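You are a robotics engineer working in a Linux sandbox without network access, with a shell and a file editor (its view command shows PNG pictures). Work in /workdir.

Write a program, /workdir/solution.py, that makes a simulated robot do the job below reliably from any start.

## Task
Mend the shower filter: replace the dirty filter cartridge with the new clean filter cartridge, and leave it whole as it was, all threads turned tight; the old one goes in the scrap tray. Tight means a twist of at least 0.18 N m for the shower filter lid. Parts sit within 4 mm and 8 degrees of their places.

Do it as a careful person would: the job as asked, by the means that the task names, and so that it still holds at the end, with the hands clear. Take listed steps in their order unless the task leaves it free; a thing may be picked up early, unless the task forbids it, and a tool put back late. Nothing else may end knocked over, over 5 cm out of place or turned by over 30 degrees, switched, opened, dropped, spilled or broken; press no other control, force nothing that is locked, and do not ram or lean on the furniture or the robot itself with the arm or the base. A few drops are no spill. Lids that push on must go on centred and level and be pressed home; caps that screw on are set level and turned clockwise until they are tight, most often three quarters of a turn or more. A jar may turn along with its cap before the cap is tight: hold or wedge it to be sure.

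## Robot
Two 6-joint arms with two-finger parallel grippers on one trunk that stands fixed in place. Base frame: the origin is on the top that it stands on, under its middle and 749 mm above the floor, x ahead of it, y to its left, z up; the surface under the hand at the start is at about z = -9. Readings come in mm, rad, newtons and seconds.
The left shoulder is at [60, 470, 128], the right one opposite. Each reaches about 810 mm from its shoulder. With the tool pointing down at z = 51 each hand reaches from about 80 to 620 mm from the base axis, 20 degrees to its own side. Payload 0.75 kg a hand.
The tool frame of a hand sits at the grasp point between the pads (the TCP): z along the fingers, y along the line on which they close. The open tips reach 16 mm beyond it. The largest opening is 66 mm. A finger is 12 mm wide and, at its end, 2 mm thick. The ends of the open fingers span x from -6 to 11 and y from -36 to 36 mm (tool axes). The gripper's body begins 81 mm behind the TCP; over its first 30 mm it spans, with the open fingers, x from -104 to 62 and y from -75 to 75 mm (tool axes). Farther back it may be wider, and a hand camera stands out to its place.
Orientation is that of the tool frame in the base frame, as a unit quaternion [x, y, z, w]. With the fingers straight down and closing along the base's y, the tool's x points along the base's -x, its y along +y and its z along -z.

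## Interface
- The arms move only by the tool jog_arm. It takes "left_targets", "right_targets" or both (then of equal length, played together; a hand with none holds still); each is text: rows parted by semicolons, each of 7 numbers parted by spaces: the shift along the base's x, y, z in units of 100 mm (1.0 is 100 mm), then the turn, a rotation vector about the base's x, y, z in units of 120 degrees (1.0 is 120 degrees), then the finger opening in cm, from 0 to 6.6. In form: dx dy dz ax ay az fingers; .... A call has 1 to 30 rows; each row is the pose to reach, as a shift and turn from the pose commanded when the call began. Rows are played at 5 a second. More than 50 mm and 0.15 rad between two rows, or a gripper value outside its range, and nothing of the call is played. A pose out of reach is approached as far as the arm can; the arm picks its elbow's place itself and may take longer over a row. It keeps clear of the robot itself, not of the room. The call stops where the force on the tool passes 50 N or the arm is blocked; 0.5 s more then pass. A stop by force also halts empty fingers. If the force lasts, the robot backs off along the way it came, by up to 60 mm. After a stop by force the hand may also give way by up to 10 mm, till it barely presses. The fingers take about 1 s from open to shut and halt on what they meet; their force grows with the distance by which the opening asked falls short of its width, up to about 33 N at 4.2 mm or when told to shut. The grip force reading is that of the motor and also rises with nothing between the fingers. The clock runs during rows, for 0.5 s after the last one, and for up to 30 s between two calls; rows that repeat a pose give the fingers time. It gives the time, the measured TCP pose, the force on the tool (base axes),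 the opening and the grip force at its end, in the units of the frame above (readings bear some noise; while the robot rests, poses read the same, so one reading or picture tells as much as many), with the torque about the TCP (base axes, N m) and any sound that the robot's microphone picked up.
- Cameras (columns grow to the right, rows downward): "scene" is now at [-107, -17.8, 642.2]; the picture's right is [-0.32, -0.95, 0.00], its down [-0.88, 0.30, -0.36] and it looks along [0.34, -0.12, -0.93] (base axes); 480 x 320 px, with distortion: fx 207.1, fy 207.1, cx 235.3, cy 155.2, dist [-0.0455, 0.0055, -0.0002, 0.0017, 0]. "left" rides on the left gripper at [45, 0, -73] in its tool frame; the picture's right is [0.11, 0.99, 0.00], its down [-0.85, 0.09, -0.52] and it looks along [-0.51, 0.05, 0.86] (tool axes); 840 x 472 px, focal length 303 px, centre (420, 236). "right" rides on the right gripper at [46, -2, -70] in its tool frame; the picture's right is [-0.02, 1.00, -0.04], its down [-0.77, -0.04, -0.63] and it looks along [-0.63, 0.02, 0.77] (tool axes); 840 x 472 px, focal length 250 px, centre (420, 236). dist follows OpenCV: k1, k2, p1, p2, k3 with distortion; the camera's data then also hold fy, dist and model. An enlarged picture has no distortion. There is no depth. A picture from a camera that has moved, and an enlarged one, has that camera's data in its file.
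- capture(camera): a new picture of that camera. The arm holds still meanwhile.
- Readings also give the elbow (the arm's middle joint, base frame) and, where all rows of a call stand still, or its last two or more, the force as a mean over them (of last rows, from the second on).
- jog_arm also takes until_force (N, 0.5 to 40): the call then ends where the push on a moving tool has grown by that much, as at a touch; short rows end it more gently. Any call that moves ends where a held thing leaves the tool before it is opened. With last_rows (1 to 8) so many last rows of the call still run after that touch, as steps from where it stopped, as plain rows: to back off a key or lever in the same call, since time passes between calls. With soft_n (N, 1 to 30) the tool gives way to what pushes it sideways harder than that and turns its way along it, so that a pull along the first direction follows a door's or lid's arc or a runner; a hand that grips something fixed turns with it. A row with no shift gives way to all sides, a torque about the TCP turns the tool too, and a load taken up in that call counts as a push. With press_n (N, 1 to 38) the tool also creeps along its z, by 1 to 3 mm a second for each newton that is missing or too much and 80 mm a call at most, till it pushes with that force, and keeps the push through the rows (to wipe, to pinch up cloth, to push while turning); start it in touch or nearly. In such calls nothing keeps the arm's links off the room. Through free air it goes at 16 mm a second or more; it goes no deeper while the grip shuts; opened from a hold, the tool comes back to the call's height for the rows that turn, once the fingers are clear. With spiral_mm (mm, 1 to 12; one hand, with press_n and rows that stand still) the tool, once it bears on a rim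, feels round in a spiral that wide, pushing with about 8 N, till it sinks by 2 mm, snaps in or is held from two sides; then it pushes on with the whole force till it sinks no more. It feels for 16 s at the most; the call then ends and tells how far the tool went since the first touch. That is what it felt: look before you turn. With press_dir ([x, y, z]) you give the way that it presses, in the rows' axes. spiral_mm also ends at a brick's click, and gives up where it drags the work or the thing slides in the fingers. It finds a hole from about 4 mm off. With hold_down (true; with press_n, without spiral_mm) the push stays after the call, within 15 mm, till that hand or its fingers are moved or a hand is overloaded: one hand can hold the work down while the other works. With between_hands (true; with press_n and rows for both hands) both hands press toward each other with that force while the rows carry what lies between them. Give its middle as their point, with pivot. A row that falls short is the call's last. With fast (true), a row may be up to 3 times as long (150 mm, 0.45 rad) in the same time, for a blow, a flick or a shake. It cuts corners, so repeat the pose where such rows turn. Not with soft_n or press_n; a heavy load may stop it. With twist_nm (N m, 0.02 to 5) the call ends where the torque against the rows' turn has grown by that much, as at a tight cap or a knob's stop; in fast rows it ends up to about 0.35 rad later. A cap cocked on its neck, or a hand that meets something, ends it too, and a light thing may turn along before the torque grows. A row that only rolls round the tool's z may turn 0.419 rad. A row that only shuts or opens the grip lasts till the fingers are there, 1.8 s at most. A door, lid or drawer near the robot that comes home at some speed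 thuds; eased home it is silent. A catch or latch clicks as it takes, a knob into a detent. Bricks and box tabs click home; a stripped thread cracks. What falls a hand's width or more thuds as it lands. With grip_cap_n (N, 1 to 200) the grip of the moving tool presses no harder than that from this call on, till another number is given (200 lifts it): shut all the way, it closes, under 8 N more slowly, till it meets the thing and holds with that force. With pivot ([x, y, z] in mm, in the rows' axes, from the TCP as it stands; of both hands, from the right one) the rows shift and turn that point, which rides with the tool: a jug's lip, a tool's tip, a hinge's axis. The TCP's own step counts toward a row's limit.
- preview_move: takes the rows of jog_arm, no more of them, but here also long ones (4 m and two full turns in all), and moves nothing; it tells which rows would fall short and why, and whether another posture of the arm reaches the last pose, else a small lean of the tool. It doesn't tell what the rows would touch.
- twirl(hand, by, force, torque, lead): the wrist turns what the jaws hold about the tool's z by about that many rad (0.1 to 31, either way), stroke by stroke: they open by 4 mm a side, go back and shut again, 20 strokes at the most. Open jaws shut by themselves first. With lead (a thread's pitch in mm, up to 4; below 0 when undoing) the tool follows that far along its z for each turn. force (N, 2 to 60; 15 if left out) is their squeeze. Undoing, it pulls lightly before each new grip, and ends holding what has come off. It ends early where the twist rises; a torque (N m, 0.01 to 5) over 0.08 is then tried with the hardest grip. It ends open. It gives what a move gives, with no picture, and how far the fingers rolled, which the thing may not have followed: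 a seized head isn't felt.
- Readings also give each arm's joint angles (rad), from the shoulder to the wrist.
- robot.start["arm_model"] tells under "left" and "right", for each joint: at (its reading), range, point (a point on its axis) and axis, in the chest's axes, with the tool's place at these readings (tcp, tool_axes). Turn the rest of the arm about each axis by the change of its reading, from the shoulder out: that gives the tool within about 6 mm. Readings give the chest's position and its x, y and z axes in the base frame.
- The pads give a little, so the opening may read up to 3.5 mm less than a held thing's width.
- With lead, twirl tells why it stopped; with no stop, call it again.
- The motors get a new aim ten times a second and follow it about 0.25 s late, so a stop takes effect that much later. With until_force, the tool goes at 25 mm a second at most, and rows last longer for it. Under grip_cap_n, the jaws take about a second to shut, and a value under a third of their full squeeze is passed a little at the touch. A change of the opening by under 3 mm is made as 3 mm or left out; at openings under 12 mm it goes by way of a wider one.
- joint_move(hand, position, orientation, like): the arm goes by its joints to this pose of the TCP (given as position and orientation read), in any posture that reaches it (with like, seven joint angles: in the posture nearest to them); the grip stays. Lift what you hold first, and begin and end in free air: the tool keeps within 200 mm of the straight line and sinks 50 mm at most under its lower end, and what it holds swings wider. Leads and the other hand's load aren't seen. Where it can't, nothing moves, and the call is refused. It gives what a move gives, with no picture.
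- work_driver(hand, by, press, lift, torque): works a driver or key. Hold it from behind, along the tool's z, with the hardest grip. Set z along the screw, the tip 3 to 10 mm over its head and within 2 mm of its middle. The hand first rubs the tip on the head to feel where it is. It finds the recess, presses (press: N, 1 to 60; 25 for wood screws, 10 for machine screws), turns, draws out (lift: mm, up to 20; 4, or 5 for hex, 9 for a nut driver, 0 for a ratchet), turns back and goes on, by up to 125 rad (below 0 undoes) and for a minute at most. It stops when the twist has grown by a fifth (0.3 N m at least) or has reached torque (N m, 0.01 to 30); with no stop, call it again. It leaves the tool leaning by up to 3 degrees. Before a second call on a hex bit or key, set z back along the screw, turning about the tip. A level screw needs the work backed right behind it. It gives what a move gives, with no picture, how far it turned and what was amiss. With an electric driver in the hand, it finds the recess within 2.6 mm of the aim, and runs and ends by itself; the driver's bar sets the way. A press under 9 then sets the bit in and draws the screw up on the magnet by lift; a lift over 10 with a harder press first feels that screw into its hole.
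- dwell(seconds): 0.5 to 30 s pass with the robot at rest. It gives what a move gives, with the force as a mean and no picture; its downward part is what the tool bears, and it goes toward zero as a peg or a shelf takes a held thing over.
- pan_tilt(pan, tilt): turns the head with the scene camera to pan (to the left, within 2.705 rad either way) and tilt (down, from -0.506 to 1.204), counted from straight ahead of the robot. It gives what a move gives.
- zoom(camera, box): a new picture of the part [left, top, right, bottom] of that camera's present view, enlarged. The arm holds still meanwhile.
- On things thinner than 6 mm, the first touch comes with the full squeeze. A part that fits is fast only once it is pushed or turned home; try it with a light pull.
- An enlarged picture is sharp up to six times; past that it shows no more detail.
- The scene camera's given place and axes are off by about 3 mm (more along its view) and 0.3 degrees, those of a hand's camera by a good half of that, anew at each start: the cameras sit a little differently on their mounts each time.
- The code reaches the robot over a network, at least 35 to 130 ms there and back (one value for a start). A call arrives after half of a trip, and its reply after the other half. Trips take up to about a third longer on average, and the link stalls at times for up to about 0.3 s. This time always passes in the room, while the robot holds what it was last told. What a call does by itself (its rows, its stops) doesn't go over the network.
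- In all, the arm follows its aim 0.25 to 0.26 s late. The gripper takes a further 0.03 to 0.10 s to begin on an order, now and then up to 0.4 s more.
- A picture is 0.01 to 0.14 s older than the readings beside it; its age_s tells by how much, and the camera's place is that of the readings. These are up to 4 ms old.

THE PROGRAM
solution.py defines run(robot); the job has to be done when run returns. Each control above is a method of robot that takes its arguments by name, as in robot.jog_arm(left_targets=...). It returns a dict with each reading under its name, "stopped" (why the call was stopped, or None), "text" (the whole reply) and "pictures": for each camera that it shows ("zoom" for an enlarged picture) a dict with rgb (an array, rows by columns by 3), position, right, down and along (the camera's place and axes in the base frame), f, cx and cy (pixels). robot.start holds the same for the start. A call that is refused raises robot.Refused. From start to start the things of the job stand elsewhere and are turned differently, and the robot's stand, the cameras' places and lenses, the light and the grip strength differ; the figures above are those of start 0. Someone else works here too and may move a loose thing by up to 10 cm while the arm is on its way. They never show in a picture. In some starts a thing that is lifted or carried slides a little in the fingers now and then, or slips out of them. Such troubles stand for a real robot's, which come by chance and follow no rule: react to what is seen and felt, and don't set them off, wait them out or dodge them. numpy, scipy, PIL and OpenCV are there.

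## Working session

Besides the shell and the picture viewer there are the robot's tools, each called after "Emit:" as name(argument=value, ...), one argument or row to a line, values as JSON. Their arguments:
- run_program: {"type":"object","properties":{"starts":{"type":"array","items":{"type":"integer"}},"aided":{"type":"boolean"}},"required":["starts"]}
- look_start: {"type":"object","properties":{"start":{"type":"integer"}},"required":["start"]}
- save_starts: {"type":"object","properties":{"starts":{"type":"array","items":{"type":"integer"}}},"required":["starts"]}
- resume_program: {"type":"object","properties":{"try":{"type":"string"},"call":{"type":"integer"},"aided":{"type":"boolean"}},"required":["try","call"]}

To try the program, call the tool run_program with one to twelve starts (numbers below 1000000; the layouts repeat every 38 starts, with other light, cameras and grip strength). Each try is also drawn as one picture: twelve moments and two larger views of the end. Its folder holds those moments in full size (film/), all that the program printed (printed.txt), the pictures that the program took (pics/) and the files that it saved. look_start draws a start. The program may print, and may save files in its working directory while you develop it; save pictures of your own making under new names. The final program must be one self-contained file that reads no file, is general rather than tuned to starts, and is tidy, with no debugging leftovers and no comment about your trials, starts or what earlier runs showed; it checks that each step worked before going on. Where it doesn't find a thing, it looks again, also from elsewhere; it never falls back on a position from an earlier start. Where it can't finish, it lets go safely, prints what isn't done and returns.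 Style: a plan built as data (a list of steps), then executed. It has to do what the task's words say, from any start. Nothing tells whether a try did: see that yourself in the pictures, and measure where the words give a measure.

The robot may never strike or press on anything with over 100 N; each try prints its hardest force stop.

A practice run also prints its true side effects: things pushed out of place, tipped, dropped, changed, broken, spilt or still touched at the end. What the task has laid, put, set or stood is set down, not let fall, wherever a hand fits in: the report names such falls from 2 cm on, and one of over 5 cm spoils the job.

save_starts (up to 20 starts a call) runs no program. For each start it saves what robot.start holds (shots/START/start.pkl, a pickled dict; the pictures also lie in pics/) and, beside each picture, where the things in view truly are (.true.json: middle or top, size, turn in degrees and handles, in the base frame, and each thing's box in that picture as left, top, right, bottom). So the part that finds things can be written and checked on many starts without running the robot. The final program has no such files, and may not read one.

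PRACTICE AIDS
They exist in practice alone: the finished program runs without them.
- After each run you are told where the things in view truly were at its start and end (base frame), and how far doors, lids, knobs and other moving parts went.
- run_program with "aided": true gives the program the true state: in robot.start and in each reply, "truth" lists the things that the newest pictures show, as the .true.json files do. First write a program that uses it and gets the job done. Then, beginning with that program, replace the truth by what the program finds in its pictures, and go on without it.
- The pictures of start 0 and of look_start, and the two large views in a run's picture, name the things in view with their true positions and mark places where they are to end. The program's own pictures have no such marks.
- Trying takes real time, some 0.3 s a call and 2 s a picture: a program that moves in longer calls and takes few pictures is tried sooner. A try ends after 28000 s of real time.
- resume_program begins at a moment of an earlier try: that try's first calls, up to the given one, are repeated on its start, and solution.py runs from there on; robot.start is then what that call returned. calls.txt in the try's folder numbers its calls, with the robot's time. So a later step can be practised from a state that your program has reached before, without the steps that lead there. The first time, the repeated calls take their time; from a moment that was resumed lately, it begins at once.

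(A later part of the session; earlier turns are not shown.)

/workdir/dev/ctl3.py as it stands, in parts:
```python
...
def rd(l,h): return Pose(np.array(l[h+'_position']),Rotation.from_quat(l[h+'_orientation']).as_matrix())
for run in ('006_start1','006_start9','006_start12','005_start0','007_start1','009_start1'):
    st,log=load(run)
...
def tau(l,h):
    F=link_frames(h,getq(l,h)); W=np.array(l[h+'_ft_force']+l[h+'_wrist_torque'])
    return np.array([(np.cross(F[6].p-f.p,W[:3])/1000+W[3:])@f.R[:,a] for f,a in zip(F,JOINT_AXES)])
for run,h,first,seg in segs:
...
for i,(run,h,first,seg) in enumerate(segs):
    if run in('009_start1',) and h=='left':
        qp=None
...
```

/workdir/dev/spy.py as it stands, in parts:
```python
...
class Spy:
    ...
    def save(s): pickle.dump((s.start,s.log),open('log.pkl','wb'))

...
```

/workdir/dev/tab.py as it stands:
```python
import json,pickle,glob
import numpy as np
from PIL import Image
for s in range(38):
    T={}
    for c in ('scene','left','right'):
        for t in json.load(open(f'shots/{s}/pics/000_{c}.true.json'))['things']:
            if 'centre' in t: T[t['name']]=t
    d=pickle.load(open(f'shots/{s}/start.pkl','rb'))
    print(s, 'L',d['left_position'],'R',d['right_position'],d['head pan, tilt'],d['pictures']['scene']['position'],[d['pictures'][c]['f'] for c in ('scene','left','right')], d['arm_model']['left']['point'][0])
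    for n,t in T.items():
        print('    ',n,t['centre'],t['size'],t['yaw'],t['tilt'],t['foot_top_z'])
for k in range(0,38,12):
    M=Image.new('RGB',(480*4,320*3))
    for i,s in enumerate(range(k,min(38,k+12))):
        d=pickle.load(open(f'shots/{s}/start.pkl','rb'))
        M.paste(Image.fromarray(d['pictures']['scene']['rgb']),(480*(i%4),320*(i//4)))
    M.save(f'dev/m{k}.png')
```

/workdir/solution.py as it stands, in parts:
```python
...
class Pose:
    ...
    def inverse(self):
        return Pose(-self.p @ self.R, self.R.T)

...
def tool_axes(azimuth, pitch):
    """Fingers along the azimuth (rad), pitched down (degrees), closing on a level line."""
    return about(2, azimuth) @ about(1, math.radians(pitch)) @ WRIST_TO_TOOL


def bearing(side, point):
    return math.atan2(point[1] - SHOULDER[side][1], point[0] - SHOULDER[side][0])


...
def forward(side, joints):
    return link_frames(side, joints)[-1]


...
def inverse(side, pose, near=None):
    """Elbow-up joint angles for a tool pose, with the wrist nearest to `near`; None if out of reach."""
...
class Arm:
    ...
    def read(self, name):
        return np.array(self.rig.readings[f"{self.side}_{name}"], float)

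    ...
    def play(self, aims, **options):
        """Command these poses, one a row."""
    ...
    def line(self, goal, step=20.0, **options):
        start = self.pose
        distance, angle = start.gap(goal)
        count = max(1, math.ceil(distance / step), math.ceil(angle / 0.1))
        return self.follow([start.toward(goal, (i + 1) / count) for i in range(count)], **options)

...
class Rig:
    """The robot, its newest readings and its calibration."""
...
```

Emit:
resume_program(
  try="015_start1",
  call=175,
  aided=true,
)

```text
start 1: the program ran to its end; ended at 255 s after 33 calls; force stops 0; side effects: sf body is still touched; sf lid is still touched; picture: runs/019_start1/film.png
truly, at the start (base frame, mm): shower filter housing middle [200.0, 39.0, 41.0], turned 75.0 degrees; clean filter cartridge middle [222.0, 189.0, 50.0], turned 126.0 degrees; shower filter lid middle [200.0, 39.0, 108.0], turned -173.0 degrees; dirty filter cartridge middle [200.0, 39.0, 65.0], turned 75.0 degrees; scrap tray top [88.0, -157.0, 3.0], turned 80.0 degrees; scrap tray middle [88.0, -157.0, 13.0], turned 80.0 degrees
truly, at the end (base frame, mm): shower filter housing middle [202.0, 42.0, 41.0], turned 76.0 degrees; clean filter cartridge middle [222.0, 189.0, 50.0], turned 126.0 degrees; shower filter lid middle [203.0, 39.0, 121.0], turned 84.0 degrees; dirty filter cartridge middle [202.0, 42.0, 65.0], turned 77.0 degrees; scrap tray top [88.0, -157.0, 3.0], turned 80.0 degrees; scrap tray middle [88.0, -157.0, 13.0], turned 80.0 degrees; leaflet middle [-220.0, 69.0, 132.0], turned 72.0 degrees
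```

```bash
cd /workdir && R=$(ls -d runs/* | tail -1); cat $R/out.txt | sed 's/| dirty.*//' | cut -c1-200 | sed '2,9d'
```

```text
1 jog_a  R n3 d(0.0 0.0 -15.0) r0 -> (187.4 37.9 47.2) q6 -2.71 F(-4 -10 10) Tz 0.11 w54.7 g32 | housi 202,41,41 y76 t1 
10 jog_a  L n2 d(0.0 0.0 0.0) r0 -> (200.7 48.3 214.6) q6 -0.02 F(-4 12 -6) Tz 0.13 w19.5 g33
11 jog_a  L n2 d(0.0 0.0 0.0) r0 -> (200.7 48.3 214.6) q6 -0.02 F(-5 11 -6) Tz 0.06 w19.5 g33
12 jog_a  L n2 d(0.0 0.0 0.0) r0 -> (200.7 48.3 214.6) q6 -0.02 F(-5 12 -6) Tz 0.11 w19.5 g32
13 jog_a  L n2 d(0.0 0.0 0.0) r0 -> (200.7 48.3 214.6) q6 -0.02 F(-5 11 -6) Tz 0.08 w19.5 g34
14 jog_a  L n2 d(0.0 0.0 0.0) r0 -> (200.7 48.3 214.6) q6 -0.02 F(-5 12 -6) Tz 0.10 w19.5 g33
15 jog_a  L n2 d(0.0 0.0 0.0) r0 -> (200.7 48.3 214.6) q6 -0.02 F(-6 12 -6) Tz 0.09 w19.5 g33 
16 jog_a  L n2 d(0.0 0.0 0.0) r0 -> (200.7 48.3 214.6) q6 -0.02 F(-5 12 -7) Tz 0.09 w19.5 g33
17 jog_a  L n2 d(0.0 0.0 0.0) r0 -> (200.7 48.3 214.6) q6 -0.02 F(-5 12 -7) Tz 0.12 w19.5 g33
18 jog_a  L n2 d(0.0 0.0 0.0) r0 -> (200.7 48.3 214.6) q6 -0.02 F(-4 12 -6) Tz 0.11 w19.5 g33
19 jog_a  L n2 d(0.0 0.0 0.0) r0 -> (200.7 48.3 214.6) q6 -0.02 F(-5 12 -6) Tz 0.11 w19.5 g32
20 dwell seconds=1
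[200.7, 48.3, 214.6] [-4.84, 12.0, -6.18] [-0.14, 0.05, 0.12]
21 dwell seconds=1
[200.7, 48.3, 214.6] [-5.03, 11.98, -6.24] [-0.12, 0.06, 0.13]
22 dwell seconds=1
[200.7, 48.3, 214.6] [-4.97, 12.07, -6.1] [-0.15, 0.05, 0.11]
23 dwell seconds=1
[200.7, 48.3, 214.6] [-4.87, 12.24, -6.13] [-0.1, 0.01, 0.11]
24 jog_a  L n4 d(6.6 -0.6 -52.0) r1 -> (209.0 43.6 167.4) q6 -0.03 F(1 -3 3) Tz 0.11 w19.5 g33 | lid 204,39,128 y84 t0
25 jog_a  L n2 d(-3.0 3.4 4.1) r0 -> (207.8 47.6 160.3) q6 -0.04 F(4 -12 2) Tz 0.11 w19.5 g33 | lid 202,43,122 y84 t1
26 jog_a  L n2 d(-1.4 -2.8 8.3) r1 -> (207.3 48.5 163.2) q6 -0.04 F(0 0 -5) Tz -0.07 w19.5 g33 | lid 202,44,124 y84 t1
27 jog_a  L n2 d(-0.6 -1.2 2.6) r1 -> (207.8 47.1 166.3) q6 -0.03 F(1 0 -5) Tz -0.07 w19.5 g33 | lid 202,42,128 y84 t0
28 jog_a  L n1 d(0.0 0.0 -5.0) r0 -> (209.0 44.6 166.4) q6 -0.03 F(4 -12 1) Tz 0.01 w19.5 g34 | lid 203,39,128 y84 t1
29 jog_a  L n1 d(0.0 0.0 -5.0) r0 -> (208.9 44.4 162.6) q6 -0.03 F(5 -12 2) Tz -0.02 w19.5 g33 | lid 203,39,124 y84 t1
30 jog_a  L n1 d(0.0 0.0 -5.0) r0 -> (208.7 44.6 159.9) q6 -0.03 F(5 -11 4) Tz -0.06 w19.5 g34 | lid 203,39,121 y84 t1
31 jog_a  L n1 d(0.0 0.0 -5.0) r0 -> (208.7 44.6 159.8) q6 -0.03 F(4 -9 8) Tz -0.03 w19.5 g33
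32 jog_a  R n1 d(0.0 0.0 0.0) r0 -> (188.0 38.7 47.2) q6 -2.71 F(-4 -7 8) Tz 0.10 w54.4 g32
33 captu camera=right
```

```bash
cd /workdir && sed -i 's/np.cross(F\[6\].p-f.p,W\[:3\])\/1000+W\[3:\]/np.cross(F[4].p-f.p,W[:3])\/1000+W[3:]/' dev/ctl3.py && sed -i "s/'007_start1','009_start1'):/'007_start1','009_start1','011_start1'):/; s/if run in('009_start1',)/if run in('011_start1',)/" dev/ctl3.py && python dev/ctl3.py
```

```text
[0.66 0.26 0.23 0.73 0.21 0.61 0.18] [0.57 0.37 0.44 0.67 0.98 3.02]
[0.22 0.2  0.24 0.18 0.22 0.24]
006_start1 left True 7 [ 0.74 -0.66  6.35] [-0.77 -0.73  0.12] cmd0 [349.04 230.94 252.45] [ 0.03 -0.04 -0.11] [0.16 0.18 0.22 0.13 0.17 0.13]
006_start1 right True 8 [ 0.42 -0.55 10.09] [ 1.24 -0.99  0.24] cmd0 [342.12 -81.45 254.79] [ 0.09 -0.19  0.58] [0.21 0.26 0.34 0.29 0.18 0.36]
006_start9 left True 7 [0.57 0.17 8.  ] [-1.12 -0.7   0.19] cmd0 [319.97 151.67 282.1 ] [-0.2  -0.13 -0.04] [0.12 0.19 0.17 0.14 0.25 0.09]
006_start12 left True 7 [1.04 0.57 3.89] [-0.23 -0.93  0.21] cmd0 [334.94 358.57 290.29] [0.22 0.1  0.1 ] [0.16 0.17 0.15 0.13 0.16 0.14]
005_start0 left True 21 [ 2.28 -0.54  6.18] [-0.01 -1.09 -0.01] cmd0 [396.28 467.66 207.78] [ 0.11  0.05 -0.12] [0.17 0.19 0.31 0.1  0.29 0.25]
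005_start0 right True 21 [-0.03  0.7   3.98] [ 0.34 -0.88  0.01] cmd0 [ 301.17 -349.1   348.38] [-0.12  0.16 -0.11] [0.26 0.23 0.29 0.12 0.27 0.22]
007_start1 right True 10 [ 0.49 -0.94  9.6 ] [ 1.2  -0.77  0.14] cmd0 [342.19 -81.84 254.3 ] [0.05 0.03 0.48] [0.17 0.17 0.29 0.27 0.21 0.31]
009_start1 left True 23 [ 0.49 -1.18  6.3 ] [-0.8  -0.78  0.04] cmd0 [348.79 230.42 252.4 ] [ 0.01 -0.09 -0.19] [0.22 0.16 0.18 0.15 0.19 0.22]
009_start1 right True 14 [ 0.12 -1.15  9.91] [ 1.1  -0.69 -0.07] cmd0 [341.82 -82.05 254.61] [-0.05  0.11  0.27] [0.26 0.14 0.14 0.19 0.14 0.27]
011_start1 left True 26 [ 0.87 -1.38  6.26] [-0.79 -0.75  0.05] cmd0 [349.17 230.22 252.36] [ 0.01 -0.07 -0.18] [0.27 0.25 0.22 0.13 0.22 0.25]
011_start1 right True 18 [-0.43 -0.69 10.02] [ 1.09 -0.85  0.03] cmd0 [341.27 -81.59 254.72] [-0.06 -0.05  0.37] [0.23 0.14 0.21 0.24 0.18 0.21]
[0. 0. 0. 0. 0. 0.] [-0.01  0.09 -0.06 -0.13  0.03 -0.07] [-0.5  -0.37 -0.11 -0.02  0.06  0.02]
[-0.1 -0.5  0.8 -0.1 -1.2 71.9] [ 0.02 -0.63  0.49  0.05 -0.07  0.24] [-0.18  2.07 -0.91 -0.08  0.02 -0.07]
[-32.7 -11.2  24.5   0.  -43.6 -32.4] [ 0.08  0.29  0.48 -0.07 -0.05  0.13] [ 0.   -1.1  -1.21 -0.    0.15  0.05]
[  1.1  18.2 -24.2   1.   28.6  -0.4] [ 0.29  0.78 -1.01 -0.08  0.37  0.37] [-0.3  -0.83  1.76  0.05 -0.08 -0.12]
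[  0.1   9.  -10.3  -1.   10.  -65.6] [ 0.49  0.65 -0.95 -0.32  0.33 -0.1 ] [-0.06 -1.44  1.26  0.06 -0.1   0.09]
[  0.2   0.1  -0.6   0.1   0.9 135.9] [-0.16 -0.03 -0.33 -0.   -0.09  0.31] [ 0.12 -0.47  0.55  0.02 -0.16 -0.08]
[ 12.4 -35.8  32.1  -0.1   3.1 -54.5] [ 0.63 -0.51  0.56 -0.09  0.26  0.22] [-0.16  1.23 -1.1  -0.05 -0.14  0.09]
[-12.1  36.  -33.    0.   -1.7 -12.8] [-0.24  0.18 -0.18 -0.11 -0.13 -0.64] [ 0.08 -0.92  1.58 -0.06 -0.09  0.06]
[ 0.   0.   0.  -0.1 -0.1 -0.4] [-0.24  0.21 -0.22 -0.   -0.05 -0.23] [-0.46 -0.9   1.08  0.06  0.12  0.12]
[ 0.   0.   2.4  0.  -3.  -0.1] [-0.62  0.09  0.79  0.04 -0.22 -0.38] [ 0.03 -0.86 -1.17  0.09  0.12  0.12]
[-0.7  0.   0.8  0.2 -0.4 -0.2] [-0.34 -0.47  0.48 -0.18 -0.08 -0.33] [ 0.54  1.12 -0.94 -0.1   0.13  0.11]
[ 0.1  0.  -0.1 -0.2  0.1  0. ] [ 0.25 -0.99 -0.28 -0.01 -0.08 -0.37] [-0.48  1.92  0.85  0.09 -0.09  0.01]
[ 0.1 -0.3  0.   0.   0.   0. ] [ 0.3  -1.   -0.41  0.14 -0.03 -0.3 ] [-0.03  1.84  1.3  -0.08 -0.09 -0.01]
[ 0.   0.   1.1  0.1 -2.1 -0.4] [ 0.34 -0.31  0.53  0.09  0.19 -0.23] [-0.57  0.41 -0.99 -0.07  0.11  0.09]
[0.  0.  0.2 0.  0.4 0. ] [ 0.4   0.17  0.51  0.09  0.18 -0.15] [-0.44 -0.42 -0.91 -0.03 -0.14  0.04]
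[ 0.3  0.   0.4  0.  -0.2  0. ] [ 0.24  0.5   0.07  0.    0.42 -0.05] [ 0.25 -1.   -1.15 -0.02  0.12 -0.04]
[ 0.   0.2 -0.2  0.   0.4  0. ] [-0.42  0.53 -0.65  0.02  0.17  0.09] [ 0.08 -1.42  1.37  0.05 -0.12 -0.02]
[-0.3  0.2 -0.3  0.2  0.   0.1] [-0.34  0.34 -0.38 -0.13 -0.25  0.12] [ 0.27 -0.8   1.72 -0.1  -0.05 -0.12]
[-0.1  0.2  2.6  0.  -3.4  0. ] [ 0.03  0.43  0.03 -0.34  0.23  0.18] [ 0.46 -0.23 -0.71  0.09  0.11  0.05]
[ 0.1  0.  -0.1  0.   0.2  0. ] [-0.05  0.36  0.09 -0.31 -0.02  0.09] [-0.48  0.74  0.01  0.06  0.06 -0.03]
[0. 0. 0. 0. 0. 0.] [-0.05  0.36  0.09 -0.31 -0.02  0.09] [-0.24  0.36 -0.12  0.08  0.06 -0.02]
[  0.    0.    0.2  -0.3  -0.4 152.6] [-0.12  0.29  0.09  0.17  0.1   0.32] [ 0.07 -0.61 -0.72  0.05  0.11 -0.03]
[   0.1   -0.1   -0.1    0.3    0.  -308.3] [-0.13  0.27  0.04 -0.25  0.31 -0.55] [ 0.34  0.03 -0.59  0.07  0.09 -0.01]
[  0.    0.    0.   -0.2   0.7 307.6] [-0.12  0.27 -0.08 -0.03 -0.3   0.53] [-0.02 -0.74  0.49  0.02  0.1  -0.11]
[  -0.1    0.    -0.3   -0.2    0.3 -308.6] [-0.05  0.27  0.09  0.04 -0.37 -0.3 ] [ 0.07  0.44 -0.28 -0.07  0.12 -0.05]
[  0.    0.    0.    0.3   0.1 308.9] [-0.14  0.26  0.02 -0.04 -0.38  0.44] [ 0.01 -0.74  0.12  0.01  0.09 -0.1 ]
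```

```bash
cd /workdir && cat > dev/exp5.py <<'EOF'
def run(robot):
    robot=Spy(robot)
    try: main(robot)
    finally: robot.save()
def main(robot):
    rig=Rig(robot); rng=np.random.default_rng(0); D=[]
    for h,p in (('left',[200,200,230]),('right',[380,-470,130])):
        A=rig.arms[h]; G=Pose(np.array(p,float),tool_axes(bearing(h,p),90)); A.line(G); q0=inverse(h,G); q=q0.copy()
        for i in range(90):
            amp=[0.1,0.3,1,3][i//3%4]; prev=q
            q=q+np.radians(amp*rng.normal(size=6))-(q-q0)*(amp>2)
            n=[1,2,6][i%3]
            A.play([forward(h,prev+(q-prev)*(j+1)/(n+2*(amp>2))) for j in range(n+2*(amp>2))])
            D.append((h,q,A.joints,A.read('ft_force'),A.read('wrist_torque'),n,amp))
    pickle.dump(D,open('D.pkl','wb'))
EOF
cat src/[a-e]_*.py dev/spy.py dev/exp5.py > solution.py; python dev/tab.py
```

```text
0 L [394.0, 468.2, 201.6] R [301.2, -349.8, 344.4] [-0.325, 1.201] [-107.   -17.8  642.2] [207.1, 302.8, 249.9] [60.0, 470.0, -48.0]
     shower filter housing [200.0, -145.0, 27.0] [52.0, 52.0, 73.0] -102.0 0 [-9.0, 64.0]
     clean filter cartridge [92.0, -26.0, 35.0] [35.0, 35.0, 89.0] -13.0 0 [-9.0, 80.0]
     shower filter lid [200.0, -145.0, 87.0] [53.0, 53.0, 65.0] -151.0 0 [54.0, 120.0]
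     leaflet [427.0, -119.0, 133.0] [451.0, 207.0, 285.0] -60.0 0 [-9.0, 276.0]
     scrap tray [68.0, -215.0, 6.0] [151.0, 125.0, 30.0] 13.0 0 [-9.0, 20.0]
1 L [348.3, 231.6, 246.1] R [341.7, -80.9, 244.7] [0.176, 1.178] [-103.4   10.1  643.4] [241.9, 241.7, 254.7] [60.0, 470.0, -48.0]
     shower filter housing [200.0, 39.0, 41.0] [60.0, 60.0, 84.0] 75.0 0 [-1.0, 83.0]
     clean filter cartridge [222.0, 189.0, 50.0] [40.0, 40.0, 102.0] 126.0 0 [-1.0, 101.0]
     shower filter lid [200.0, 39.0, 108.0] [61.0, 61.0, 75.0] -173.0 0 [71.0, 146.0]
     dirty filter cartridge [200.0, 39.0, 65.0] [40.0, 40.0, 102.0] 75.0 0 [14.0, 116.0]
     scrap tray [88.0, -157.0, 13.0] [141.0, 133.0, 28.0] 80.0 0 [-1.0, 27.0]
2 L [300.6, 333.9, 306.9] R [393.9, -470.2, 201.9] [0.126, 1.171] [-102.4    7.4  643.9] [234.8, 248.2, 298.3] [60.0, 470.0, -48.0]
     shower filter housing [113.0, 176.0, 33.0] [58.0, 58.0, 81.0] 115.0 0 [-8.0, 74.0]
     clean filter cartridge [167.0, 35.0, 42.0] [39.0, 39.0, 99.0] 172.0 0 [-8.0, 91.0]
     shower filter lid [113.0, 176.0, 99.0] [59.0, 59.0, 73.0] -14.0 0 [63.0, 136.0]
3 L [394.2, 470.0, 202.3] R [282.1, -310.3, 354.0] [0.056, 1.066] [-94.8   3.6 650.3] [237.2, 271.9, 302.1] [60.0, 470.0, -48.0]
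     shower filter housing [257.0, -142.0, 35.0] [55.0, 55.0, 77.0] -94.0 0 [-3.0, 74.0]
     clean filter cartridge [167.0, -198.0, 44.0] [36.0, 36.0, 93.0] -93.0 0 [-3.0, 90.0]
     shower filter lid [257.0, -142.0, 96.0] [56.0, 56.0, 69.0] -94.0 0 [62.0, 131.0]
     dirty filter cartridge [257.0, -142.0, 57.0] [36.0, 36.0, 93.0] -94.0 0 [11.0, 104.0]
     leaflet [524.0, -117.0, 130.0] [422.0, 193.0, 266.0] -82.0 0 [-3.0, 263.0]
4 L [287.9, 11.6, 232.6] R [423.0, -332.3, 234.6] [0.206, 1.1] [-98.2  13.  648.2] [270.8, 247.8, 263.9] [60.0, 470.0, -48.0]
     shower filter housing [94.0, -129.0, 34.0] [56.0, 56.0, 79.0] -60.0 0 [-5.0, 73.0]
     clean filter cartridge [200.0, 126.0, 42.0] [37.0, 37.0, 96.0] 70.0 0 [-5.0, 90.0]
     shower filter lid [94.0, -129.0, 97.0] [57.0, 57.0, 70.0] 1.0 0 [62.0, 132.0]
     leaflet [373.0, 163.0, 131.0] [433.0, 199.0, 273.0] -62.0 0 [-5.0, 268.0]
     scrap tray [22.0, 218.0, 9.0] [154.0, 126.0, 29.0] -67.0 0 [-5.0, 23.0]
5 L [326.3, 426.7, 310.5] R [394.6, -469.6, 202.2] [-0.002, 1.075] [-9.520e+01 -1.000e-01  6.498e+02] [236.5, 263.3, 285.0] [60.0, 470.0, -48.0]
     shower filter housing [90.0, 54.0, 29.0] [52.0, 52.0, 72.0] -107.0 0 [-7.0, 65.0]
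     clean filter cartridge [184.0, -16.0, 37.0] [34.0, 34.0, 88.0] -68.0 0 [-7.0, 81.0]
     shower filter lid [90.0, 54.0, 87.0] [53.0, 53.0, 65.0] -107.0 0 [54.0, 119.0]
     leaflet [405.0, 94.0, 133.0] [444.0, 203.0, 280.0] -89.0 0 [-7.0, 273.0]
6 L [299.6, 469.1, 314.9] R [304.5, -392.0, 321.0] [-0.171, 1.103] [-98.  -10.6 648. ] [220.1, 253.1, 246.0] [60.0, 470.0, -48.0]
     shower filter housing [106.0, -87.0, 38.0] [59.0, 59.0, 83.0] -133.0 0 [-3.0, 80.0]
     clean filter cartridge [134.0, -290.0, 47.0] [39.0, 39.0, 100.0] -90.0 0 [-3.0, 98.0]
     shower filter lid [106.0, -87.0, 104.0] [60.0, 60.0, 74.0] -133.0 0 [67.0, 141.0]
     scrap tray [124.0, 207.0, 13.0] [157.0, 131.0, 31.0] -87.0 0 [-3.0, 28.0]
7 L [310.0, 170.6, 275.9] R [322.9, -140.3, 230.8] [0.337, 1.159] [-104.3   19.6  644.6] [238.9, 292.9, 259.4] [60.0, 470.0, -48.0]
     shower filter housing [97.0, -77.0, 32.0] [56.0, 56.0, 77.0] -101.0 0 [-7.0, 70.0]
     clean filter cartridge [250.0, 147.0, 40.0] [37.0, 37.0, 94.0] 43.0 0 [-7.0, 87.0]
     shower filter lid [97.0, -77.0, 95.0] [57.0, 57.0, 70.0] 150.0 0 [60.0, 130.0]
     leaflet [443.0, 212.0, 135.0] [450.0, 207.0, 284.0] -87.0 0 [-7.0, 277.0]
     scrap tray [96.0, 206.0, 9.0] [161.0, 135.0, 31.0] 68.0 0 [-7.0, 24.0]
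8 L [395.9, 469.2, 289.4] R [297.9, -385.8, 296.2] [0.03, 1.18] [-102.6    1.6  643.4] [284.5, 256.2, 273.9] [60.0, 470.0, -48.0]
     shower filter housing [199.0, -115.0, 31.0] [52.0, 52.0, 73.0] -141.0 0 [-6.0, 67.0]
     clean filter cartridge [107.0, -126.0, 39.0] [35.0, 35.0, 89.0] -108.0 0 [-6.0, 83.0]
     shower filter lid [199.0, -115.0, 90.0] [53.0, 53.0, 66.0] 30.0 0 [57.0, 123.0]
     dirty filter cartridge [199.0, -115.0, 52.0] [35.0, 35.0, 89.0] -141.0 0 [7.0, 96.0]
     leaflet [422.0, -152.0, 122.0] [406.0, 186.0, 256.0] -87.0 0 [-6.0, 250.0]
9 L [319.4, 151.5, 274.1] R [326.9, -131.5, 259.2] [-0.005, 1.033] [-9.250e+01 -3.000e-01  6.525e+02] [216.7, 295.9, 285.5] [60.0, 470.0, -48.0]
     shower filter housing [111.0, 0.0, 37.0] [55.0, 55.0, 76.0] 105.0 0 [-2.0, 75.0]
     clean filter cartridge [202.0, 188.0, 45.0] [36.0, 36.0, 93.0] -126.0 0 [-2.0, 91.0]
     shower filter lid [111.0, 0.0, 98.0] [56.0, 56.0, 69.0] 105.0 0 [63.0, 132.0]
     scrap tray [158.0, -169.0, 14.0] [156.0, 121.0, 31.0] -161.0 0 [-2.0, 30.0]
10 L [396.5, 471.5, 300.6] R [366.2, -438.7, 307.4] [-0.098, 1.117] [-98.5  -6.  647. ] [189.8, 293.9, 266.9] [60.0, 470.0, -48.0]
     shower filter housing [211.0, -149.0, 32.0] [55.0, 55.0, 76.0] -53.0 0 [-6.0, 70.0]
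     clean filter cartridge [107.0, -132.0, 40.0] [36.0, 36.0, 93.0] -49.0 0 [-6.0, 86.0]
     shower filter lid [211.0, -149.0, 92.0] [56.0, 56.0, 68.0] -53.0 0 [58.0, 127.0]
     dirty filter cartridge [211.0, -149.0, 54.0] [36.0, 36.0, 93.0] -53.0 0 [7.0, 100.0]
     leaflet [452.0, -67.0, 125.0] [417.0, 191.0, 263.0] -93.0 0 [-6.0, 257.0]
11 L [323.7, 140.5, 236.1] R [277.2, -75.7, 274.1] [-0.07, 1.131] [-99.3  -4.3 646.2] [245.5, 255.1, 239.9] [60.0, 470.0, -48.0]
     shower filter housing [162.0, 78.0, 36.0] [57.0, 57.0, 79.0] 176.0 0 [-4.0, 75.0]
     clean filter cartridge [181.0, -47.0, 44.0] [38.0, 38.0, 96.0] -13.0 0 [-4.0, 92.0]
     shower filter lid [162.0, 78.0, 100.0] [58.0, 58.0, 71.0] -27.0 0 [64.0, 135.0]
     dirty filter cartridge [162.0, 78.0, 58.0] [38.0, 38.0, 96.0] 176.0 0 [10.0, 107.0]
     scrap tray [212.0, -170.0, 11.0] [144.0, 126.0, 31.0] 106.0 0 [-4.0, 27.0]
12 L [333.9, 358.0, 286.4] R [394.0, -470.4, 201.9] [-0.363, 1.089] [-100.4  -22.6  648.8] [234.6, 289.9, 298.2] [60.0, 470.0, -48.0]
     shower filter housing [132.0, 137.0, 32.0] [58.0, 58.0, 80.0] 74.0 0 [-8.0, 72.0]
     clean filter cartridge [238.0, 145.0, 41.0] [38.0, 38.0, 98.0] -79.0 0 [-8.0, 90.0]
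     shower filter lid [132.0, 137.0, 96.0] [59.0, 59.0, 72.0] 74.0 0 [60.0, 132.0]
     dirty filter cartridge [132.0, 137.0, 55.0] [38.0, 38.0, 98.0] 74.0 0 [6.0, 104.0]
     scrap tray [189.0, -146.0, 6.0] [162.0, 120.0, 29.0] 88.0 0 [-8.0, 21.0]
13 L [395.7, 471.3, 277.8] R [353.3, -402.4, 284.2] [-0.325, 1.185] [-105.9  -18.2  643. ] [251.5, 252.5, 254.4] [60.0, 470.0, -48.0]
     shower filter housing [212.0, -108.0, 37.0] [60.0, 60.0, 84.0] -97.0 0 [-5.0, 79.0]
     clean filter cartridge [163.0, -201.0, 46.0] [40.0, 40.0, 102.0] -118.0 0 [-5.0, 97.0]
     shower filter lid [212.0, -108.0, 104.0] [61.0, 61.0, 75.0] -97.0 0 [66.0, 141.0]
     dirty filter cartridge [212.0, -108.0, 61.0] [40.0, 40.0, 102.0] -97.0 0 [10.0, 112.0]
14 L [355.0, 383.7, 281.9] R [394.0, -469.8, 201.9] [-0.182, 1.201] [-105.   -10.   642.2] [189.7, 239.1, 240.4] [60.0, 470.0, -48.0]
     shower filter housing [109.0, 112.0, 37.0] [56.0, 56.0, 78.0] 113.0 0 [-2.0, 76.0]
     clean filter cartridge [115.0, 254.0, 45.0] [37.0, 37.0, 95.0] 7.0 0 [-2.0, 93.0]
     shower filter lid [109.0, 112.0, 101.0] [57.0, 57.0, 70.0] 59.0 0 [66.0, 136.0]
     scrap tray [217.0, -151.0, 12.0] [154.0, 135.0, 29.0] 110.0 0 [-2.0, 27.0]
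15 L [303.6, 470.6, 349.5] R [394.6, -468.3, 202.0] [-0.077, 1.038] [-93.   -5.2 652.2] [215.9, 268.0, 259.0] [60.0, 470.0, -48.0]
     shower filter housing [189.0, 134.0, 40.0] [60.0, 60.0, 84.0] -20.0 0 [-2.0, 82.0]
     clean filter cartridge [175.0, -201.0, 49.0] [40.0, 40.0, 102.0] -113.0 0 [-2.0, 100.0]
     shower filter lid [189.0, 134.0, 107.0] [61.0, 61.0, 76.0] -20.0 0 [69.0, 145.0]
     dirty filter cartridge [189.0, 134.0, 64.0] [40.0, 40.0, 102.0] -20.0 0 [13.0, 115.0]
16 L [286.8, 27.2, 239.2] R [270.8, -228.6, 310.4] [0.284, 1.201] [-106.3   15.7  642.2] [216.4, 252.3, 239.7] [60.0, 470.0, -48.0]
     shower filter housing [157.0, -68.0, 39.0] [57.0, 57.0, 79.0] -55.0 0 [-1.0, 79.0]
     clean filter cartridge [68.0, -184.0, 48.0] [38.0, 38.0, 97.0] 63.0 0 [-1.0, 96.0]
     shower filter lid [157.0, -68.0, 104.0] [58.0, 58.0, 71.0] -84.0 0 [69.0, 140.0]
     dirty filter cartridge [157.0, -68.0, 62.0] [38.0, 38.0, 97.0] -55.0 0 [14.0, 110.0]
     leaflet [342.0, -44.0, 134.0] [425.0, 195.0, 268.0] -91.0 0 [-1.0, 268.0]
     scrap tray [95.0, 175.0, 14.0] [149.0, 140.0, 30.0] -99.0 0 [-1.0, 30.0]
17 L [294.0, 197.3, 303.3] R [281.3, -57.0, 263.7] [-0.175, 1.201] [-105.    -9.7  642.1] [236.5, 274.3, 280.3] [60.0, 470.0, -48.0]
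     shower filter housing [164.0, 42.0, 35.0] [52.0, 52.0, 73.0] 59.0 0 [-2.0, 71.0]
     clean filter cartridge [23.0, 136.0, 43.0] [35.0, 35.0, 89.0] -86.0 0 [-2.0, 87.0]
     shower filter lid [164.0, 42.0, 94.0] [53.0, 53.0, 65.0] -125.0 0 [61.0, 127.0]
     scrap tray [113.0, -204.0, 12.0] [162.0, 140.0, 28.0] 88.0 0 [-2.0, 26.0]
18 L [328.3, 445.7, 268.9] R [394.5, -469.2, 201.5] [0.227, 1.201] [-105.5   12.5  642.1] [233.5, 244.4, 253.5] [60.0, 470.0, -48.0]
     shower filter housing [8.0, 162.0, 31.0] [55.0, 55.0, 77.0] 135.0 0 [-7.0, 70.0]
     clean filter cartridge [0.0, 321.0, 40.0] [37.0, 37.0, 94.0] -19.0 0 [-7.0, 87.0]
     shower filter lid [8.0, 162.0, 95.0] [56.0, 56.0, 69.0] -176.0 0 [61.0, 130.0]
19 L [347.3, 447.6, 333.9] R [393.6, -469.6, 201.5] [-0.227, 1.086] [-97.5 -14.5 649.1] [202.2, 238.8, 243.5] [60.0, 470.0, -48.0]
     shower filter housing [9.0, 100.0, 36.0] [54.0, 54.0, 75.0] 115.0 0 [-2.0, 73.0]
     clean filter cartridge [260.0, 86.0, 44.0] [36.0, 36.0, 92.0] -143.0 0 [-2.0, 90.0]
     shower filter lid [9.0, 100.0, 97.0] [55.0, 55.0, 68.0] -44.0 0 [63.0, 131.0]
20 L [299.9, 448.0, 275.4] R [393.8, -470.4, 201.7] [-0.099, 1.201] [-104.3   -5.6  642.1] [224.8, 282.1, 258.9] [60.0, 470.0, -48.0]
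     shower filter housing [112.0, 130.0, 36.0] [55.0, 55.0, 77.0] 100.0 0 [-2.0, 75.0]
     clean filter cartridge [86.0, 222.0, 45.0] [37.0, 37.0, 94.0] 82.0 0 [-2.0, 92.0]
     shower filter lid [112.0, 130.0, 99.0] [56.0, 56.0, 69.0] -86.0 0 [64.0, 133.0]
21 L [349.1, 51.8, 242.1] R [307.6, -173.3, 243.2] [-0.108, 1.065] [-94.9  -7.2 650.4] [185.5, 254.4, 251.3] [60.0, 470.0, -48.0]
     shower filter housing [209.0, 3.0, 38.0] [60.0, 60.0, 84.0] 78.0 0 [-4.0, 80.0]
     clean filter cartridge [84.0, 59.0, 47.0] [40.0, 40.0, 102.0] 177.0 0 [-4.0, 99.0]
     shower filter lid [209.0, 3.0, 105.0] [61.0, 61.0, 75.0] 78.0 0 [68.0, 143.0]
     dirty filter cartridge [209.0, 3.0, 63.0] [40.0, 40.0, 102.0] 78.0 0 [11.0, 114.0]
     scrap tray [30.0, -251.0, 11.0] [156.0, 121.0, 29.0] 90.0 0 [-4.0, 25.0]
22 L [393.8, 470.9, 201.6] R [276.1, -315.6, 354.2] [-0.26, 1.117] [-100.1  -15.9  647. ] [201.9, 257.0, 257.8] [60.0, 470.0, -48.0]
     shower filter housing [121.0, -156.0, 37.0] [54.0, 54.0, 75.0] -100.0 0 [-1.0, 74.0]
     clean filter cartridge [171.0, -300.0, 45.0] [35.0, 35.0, 91.0] 57.0 0 [-1.0, 90.0]
     shower filter lid [121.0, -156.0, 97.0] [54.0, 54.0, 67.0] -15.0 0 [63.0, 130.0]
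     leaflet [419.0, -70.0, 139.0] [443.0, 203.0, 280.0] -92.0 0 [-1.0, 279.0]
     scrap tray [130.0, 196.0, 15.0] [155.0, 134.0, 32.0] -89.0 0 [-1.0, 31.0]
23 L [323.1, 142.9, 254.1] R [334.9, -107.1, 232.8] [0.19, 1.08] [-96.7  12.1 649.4] [236.4, 238.7, 261.0] [60.0, 470.0, -48.0]
     shower filter housing [287.0, 54.0, 31.0] [58.0, 58.0, 81.0] 51.0 0 [-9.0, 71.0]
     clean filter cartridge [189.0, 47.0, 40.0] [38.0, 38.0, 98.0] -105.0 0 [-9.0, 89.0]
     shower filter lid [287.0, 54.0, 96.0] [59.0, 59.0, 72.0] -180.0 0 [60.0, 133.0]
     dirty filter cartridge [287.0, 54.0, 54.0] [38.0, 38.0, 98.0] 51.0 0 [5.0, 104.0]
     scrap tray [144.0, -163.0, 5.0] [139.0, 128.0, 28.0] 78.0 0 [-9.0, 19.0]
24 L [304.4, 323.1, 317.9] R [285.7, -16.4, 228.0] [0.171, 1.171] [-102.8    9.9  643.8] [241.4, 283.2, 242.1] [60.0, 470.0, -48.0]
     shower filter housing [80.0, 67.0, 31.0] [55.0, 55.0, 77.0] 85.0 0 [-8.0, 69.0]
     clean filter cartridge [312.0, 125.0, 39.0] [37.0, 37.0, 94.0] 10.0 0 [-8.0, 86.0]
     shower filter lid [80.0, 67.0, 92.0] [56.0, 56.0, 69.0] 85.0 0 [58.0, 127.0]
     scrap tray [150.0, -122.0, 6.0] [143.0, 138.0, 28.0] -6.0 0 [-8.0, 20.0]
25 L [396.0, 468.5, 290.7] R [287.5, -393.2, 297.4] [-0.229, 1.201] [-105.6  -12.6  642.1] [217.7, 286.4, 288.7] [60.0, 470.0, -48.0]
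     shower filter housing [117.0, -181.0, 39.0] [56.0, 56.0, 78.0] -170.0 0 [0.0, 78.0]
     clean filter cartridge [152.0, -98.0, 47.0] [37.0, 37.0, 95.0] 3.0 0 [0.0, 95.0]
     shower filter lid [117.0, -181.0, 102.0] [57.0, 57.0, 70.0] -69.0 0 [67.0, 136.0]
     leaflet [426.0, -101.0, 142.0] [449.0, 206.0, 284.0] -78.0 0 [0.0, 284.0]
26 L [286.7, 30.5, 252.5] R [366.3, -294.8, 255.0] [0.248, 1.201] [-105.8   13.7  642.2] [223.6, 261.3, 278.9] [60.0, 470.0, -48.0]
     shower filter housing [215.0, -162.0, 33.0] [56.0, 56.0, 78.0] -170.0 0 [-6.0, 72.0]
     clean filter cartridge [165.0, 37.0, 41.0] [37.0, 37.0, 94.0] -2.0 0 [-6.0, 89.0]
     shower filter lid [215.0, -162.0, 95.0] [57.0, 57.0, 70.0] -170.0 0 [60.0, 130.0]
     dirty filter cartridge [215.0, -162.0, 55.0] [37.0, 37.0, 94.0] -170.0 0 [8.0, 102.0]
     leaflet [458.0, 57.0, 135.0] [448.0, 205.0, 283.0] -89.0 0 [-6.0, 277.0]
     scrap tray [82.0, 272.0, 9.0] [148.0, 132.0, 30.0] -79.0 0 [-6.0, 24.0]
27 L [274.7, 397.9, 280.9] R [394.8, -469.2, 201.8] [0.867, 1.201] [-123.8   42.6  642.2] [244.5, 261.7, 265.9] [60.0, 470.0, -48.0]
     shower filter housing [84.0, 72.0, 31.0] [52.0, 52.0, 72.0] -41.0 0 [-5.0, 67.0]
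     clean filter cartridge [109.0, -40.0, 39.0] [34.0, 34.0, 88.0] -82.0 0 [-5.0, 83.0]
     shower filter lid [84.0, 72.0, 89.0] [53.0, 53.0, 65.0] -41.0 0 [56.0, 121.0]
     scrap tray [41.0, 251.0, 11.0] [144.0, 130.0, 32.0] -75.0 0 [-5.0, 27.0]
     leaflet [342.0, 26.0, 120.0] [395.0, 181.0, 250.0] -91.0 0 [-5.0, 245.0]
28 L [395.4, 429.7, 261.3] R [394.6, -469.6, 202.2] [0.22, 1.201] [-105.4   12.1  642.2] [256.1, 290.9, 242.8] [60.0, 470.0, -48.0]
     shower filter housing [42.0, 98.0, 34.0] [54.0, 54.0, 75.0] 127.0 0 [-3.0, 72.0]
     clean filter cartridge [124.0, 0.0, 43.0] [36.0, 36.0, 91.0] 148.0 0 [-3.0, 88.0]
     shower filter lid [42.0, 98.0, 95.0] [55.0, 55.0, 67.0] -53.0 0 [62.0, 129.0]
29 L [278.9, 313.2, 335.9] R [394.5, -470.8, 202.1] [0.19, 1.201] [-105.1   10.6  642.2] [195.5, 298.7, 288.9] [60.0, 470.0, -48.0]
     shower filter housing [113.0, 106.0, 31.0] [58.0, 58.0, 81.0] 120.0 0 [-9.0, 71.0]
     clean filter cartridge [134.0, 230.0, 40.0] [38.0, 38.0, 98.0] -53.0 0 [-9.0, 89.0]
     shower filter lid [113.0, 106.0, 98.0] [59.0, 59.0, 73.0] 114.0 0 [61.0, 134.0]
30 L [322.7, 267.4, 283.5] R [285.5, -17.0, 236.1] [0.04, 1.201] [-104.2    2.3  642.2] [246.6, 294.0, 254.8] [60.0, 470.0, -48.0]
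     shower filter housing [168.0, 85.0, 34.0] [59.0, 59.0, 82.0] 92.0 0 [-7.0, 75.0]
     clean filter cartridge [89.0, 123.0, 43.0] [39.0, 39.0, 100.0] 8.0 0 [-7.0, 93.0]
     shower filter lid [168.0, 85.0, 100.0] [60.0, 60.0, 74.0] 92.0 0 [63.0, 136.0]
     dirty filter cartridge [168.0, 85.0, 58.0] [39.0, 39.0, 100.0] 92.0 0 [8.0, 108.0]
     scrap tray [107.0, -151.0, 7.0] [149.0, 136.0, 28.0] 107.0 0 [-7.0, 21.0]
31 L [320.0, 421.0, 280.5] R [394.0, -469.8, 201.6] [0.058, 1.201] [-104.1    3.2  642.2] [256.8, 272.0, 255.8] [60.0, 470.0, -48.0]
     shower filter housing [111.0, 95.0, 36.0] [59.0, 59.0, 82.0] 94.0 0 [-5.0, 77.0]
     clean filter cartridge [28.0, 173.0, 45.0] [39.0, 39.0, 100.0] -82.0 0 [-5.0, 95.0]
     shower filter lid [111.0, 95.0, 103.0] [60.0, 60.0, 73.0] -28.0 0 [66.0, 140.0]
32 L [335.0, 109.4, 227.0] R [297.1, -190.7, 277.6] [0.375, 1.094] [-100.9   23.4  648.5] [267.3, 301.1, 249.1] [60.0, 470.0, -48.0]
     shower filter housing [194.0, -55.0, 30.0] [55.0, 55.0, 76.0] -30.0 0 [-8.0, 68.0]
     clean filter cartridge [99.0, -64.0, 38.0] [36.0, 36.0, 93.0] 34.0 0 [-8.0, 84.0]
     shower filter lid [194.0, -55.0, 91.0] [56.0, 56.0, 68.0] 146.0 0 [57.0, 126.0]
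     dirty filter cartridge [194.0, -55.0, 52.0] [36.0, 36.0, 93.0] -30.0 0 [5.0, 98.0]
     leaflet [439.0, 107.0, 115.0] [392.0, 180.0, 248.0] -92.0 0 [-8.0, 239.0]
     scrap tray [51.0, 183.0, 6.0] [142.0, 124.0, 29.0] 110.0 0 [-8.0, 21.0]
33 L [434.1, 386.0, 239.7] R [285.3, -32.0, 238.3] [-0.147, 1.101] [-97.8  -9.2 648. ] [236.1, 282.8, 265.8] [60.0, 470.0, -48.0]
     shower filter housing [143.0, 54.0, 34.0] [60.0, 60.0, 84.0] 53.0 0 [-8.0, 76.0]
     clean filter cartridge [100.0, 198.0, 43.0] [40.0, 40.0, 103.0] -178.0 0 [-8.0, 95.0]
     shower filter lid [143.0, 54.0, 102.0] [62.0, 62.0, 76.0] -160.0 0 [65.0, 140.0]
     scrap tray [47.0, -173.0, 8.0] [142.0, 138.0, 31.0] 89.0 0 [-8.0, 23.0]
34 L [323.3, 482.0, 319.4] R [393.7, -470.6, 201.7] [0.12, 1.201] [-104.5    6.7  642.1] [211.5, 268.7, 246.4] [60.0, 470.0, -48.0]
     shower filter housing [64.0, 187.0, 38.0] [56.0, 56.0, 78.0] 126.0 0 [-2.0, 77.0]
     clean filter cartridge [203.0, 55.0, 46.0] [37.0, 37.0, 95.0] 79.0 0 [-2.0, 94.0]
     shower filter lid [64.0, 187.0, 101.0] [57.0, 57.0, 70.0] -73.0 0 [66.0, 136.0]
35 L [286.5, 28.8, 235.2] R [351.4, -225.2, 236.7] [-0.222, 1.162] [-102.8  -12.9  644.3] [248.2, 256.8, 267.7] [60.0, 470.0, -48.0]
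     shower filter housing [101.0, -2.0, 36.0] [56.0, 56.0, 79.0] 46.0 0 [-3.0, 76.0]
     clean filter cartridge [248.0, 82.0, 45.0] [37.0, 37.0, 96.0] -85.0 0 [-3.0, 93.0]
     shower filter lid [101.0, -2.0, 99.0] [57.0, 57.0, 71.0] 98.0 0 [64.0, 135.0]
     scrap tray [77.0, -259.0, 11.0] [159.0, 123.0, 28.0] 80.0 0 [-3.0, 25.0]
36 L [314.2, 161.6, 234.5] R [280.3, -61.5, 275.7] [0.607, 1.201] [-114.    31.9  642.2] [241.5, 244.0, 248.5] [60.0, 470.0, -48.0]
     shower filter housing [126.0, -4.0, 37.0] [54.0, 54.0, 75.0] -144.0 0 [0.0, 75.0]
     clean filter cartridge [10.0, -106.0, 46.0] [36.0, 36.0, 92.0] 72.0 0 [0.0, 91.0]
     shower filter lid [126.0, -4.0, 99.0] [55.0, 55.0, 68.0] 68.0 0 [65.0, 132.0]
     leaflet [363.0, -88.0, 122.0] [388.0, 178.0, 245.0] -79.0 0 [0.0, 245.0]
     scrap tray [122.0, 194.0, 14.0] [147.0, 128.0, 29.0] -95.0 0 [0.0, 28.0]
37 L [318.9, 412.0, 282.1] R [394.3, -470.7, 201.7] [0.44, 1.201] [-109.4   23.8  642.2] [255.7, 282.6, 238.7] [60.0, 470.0, -48.0]
     shower filter housing [86.0, 81.0, 32.0] [56.0, 56.0, 78.0] -10.0 0 [-7.0, 71.0]
     clean filter cartridge [159.0, -116.0, 40.0] [37.0, 37.0, 95.0] 111.0 0 [-7.0, 88.0]
     shower filter lid [86.0, 81.0, 95.0] [57.0, 57.0, 70.0] -142.0 0 [60.0, 130.0]
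     scrap tray [143.0, 273.0, 8.0] [149.0, 120.0, 30.0] -80.0 0 [-7.0, 23.0]
     leaflet [395.0, 32.0, 124.0] [413.0, 189.0, 261.0] -106.0 0 [-7.0, 254.0]
```

Emit:
run_program(
  starts=[12,2],
  aided=true,
)

```text
start 12: the program ran to its end; ended at 239 s after 182 calls; force stops 0; side effects: none; picture: runs/020_start12/film.png
truly, at the start (base frame, mm): shower filter housing middle [132.0, 137.0, 32.0], turned 74.0 degrees; clean filter cartridge middle [238.0, 145.0, 41.0], turned -79.0 degrees; shower filter lid middle [132.0, 137.0, 96.0], turned 74.0 degrees; dirty filter cartridge middle [132.0, 137.0, 55.0], turned 74.0 degrees; scrap tray top [189.0, -146.0, -4.0], turned 88.0 degrees; scrap tray middle [189.0, -146.0, 6.0], turned 88.0 degrees
truly, at the end (base frame, mm): shower filter housing middle [132.0, 137.0, 32.0], turned 74.0 degrees; clean filter cartridge middle [238.0, 145.0, 41.0], turned -79.0 degrees; shower filter lid middle [132.0, 137.0, 96.0], turned 74.0 degrees; dirty filter cartridge middle [132.0, 137.0, 55.0], turned 74.0 degrees; scrap tray top [189.0, -146.0, -4.0], turned 88.0 degrees; scrap tray middle [189.0, -146.0, 6.0], turned 88.0 degrees; leaflet middle [-202.0, 149.0, 118.0], turned 100.0 degrees

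start 2: the program ran to its end; ended at 240 s after 182 calls; force stops 0; side effects: none; picture: runs/020_start2/film.png
truly, at the start (base frame, mm): shower filter housing middle [113.0, 176.0, 33.0], turned 115.0 degrees; clean filter cartridge middle [167.0, 35.0, 42.0], turned 172.0 degrees; shower filter lid middle [113.0, 176.0, 99.0], turned -14.0 degrees; scrap tray top [50.0, -160.0, -4.0], turned 87.0 degrees
truly, at the end (base frame, mm): shower filter housing middle [113.0, 176.0, 33.0], turned 115.0 degrees; clean filter cartridge middle [167.0, 35.0, 42.0], turned 172.0 degrees; shower filter lid middle [113.0, 176.0, 99.0], turned -14.0 degrees; scrap tray top [50.0, -160.0, -4.0], turned 87.0 degrees; scrap tray middle [50.0, -160.0, 8.0], turned 87.0 degrees
```

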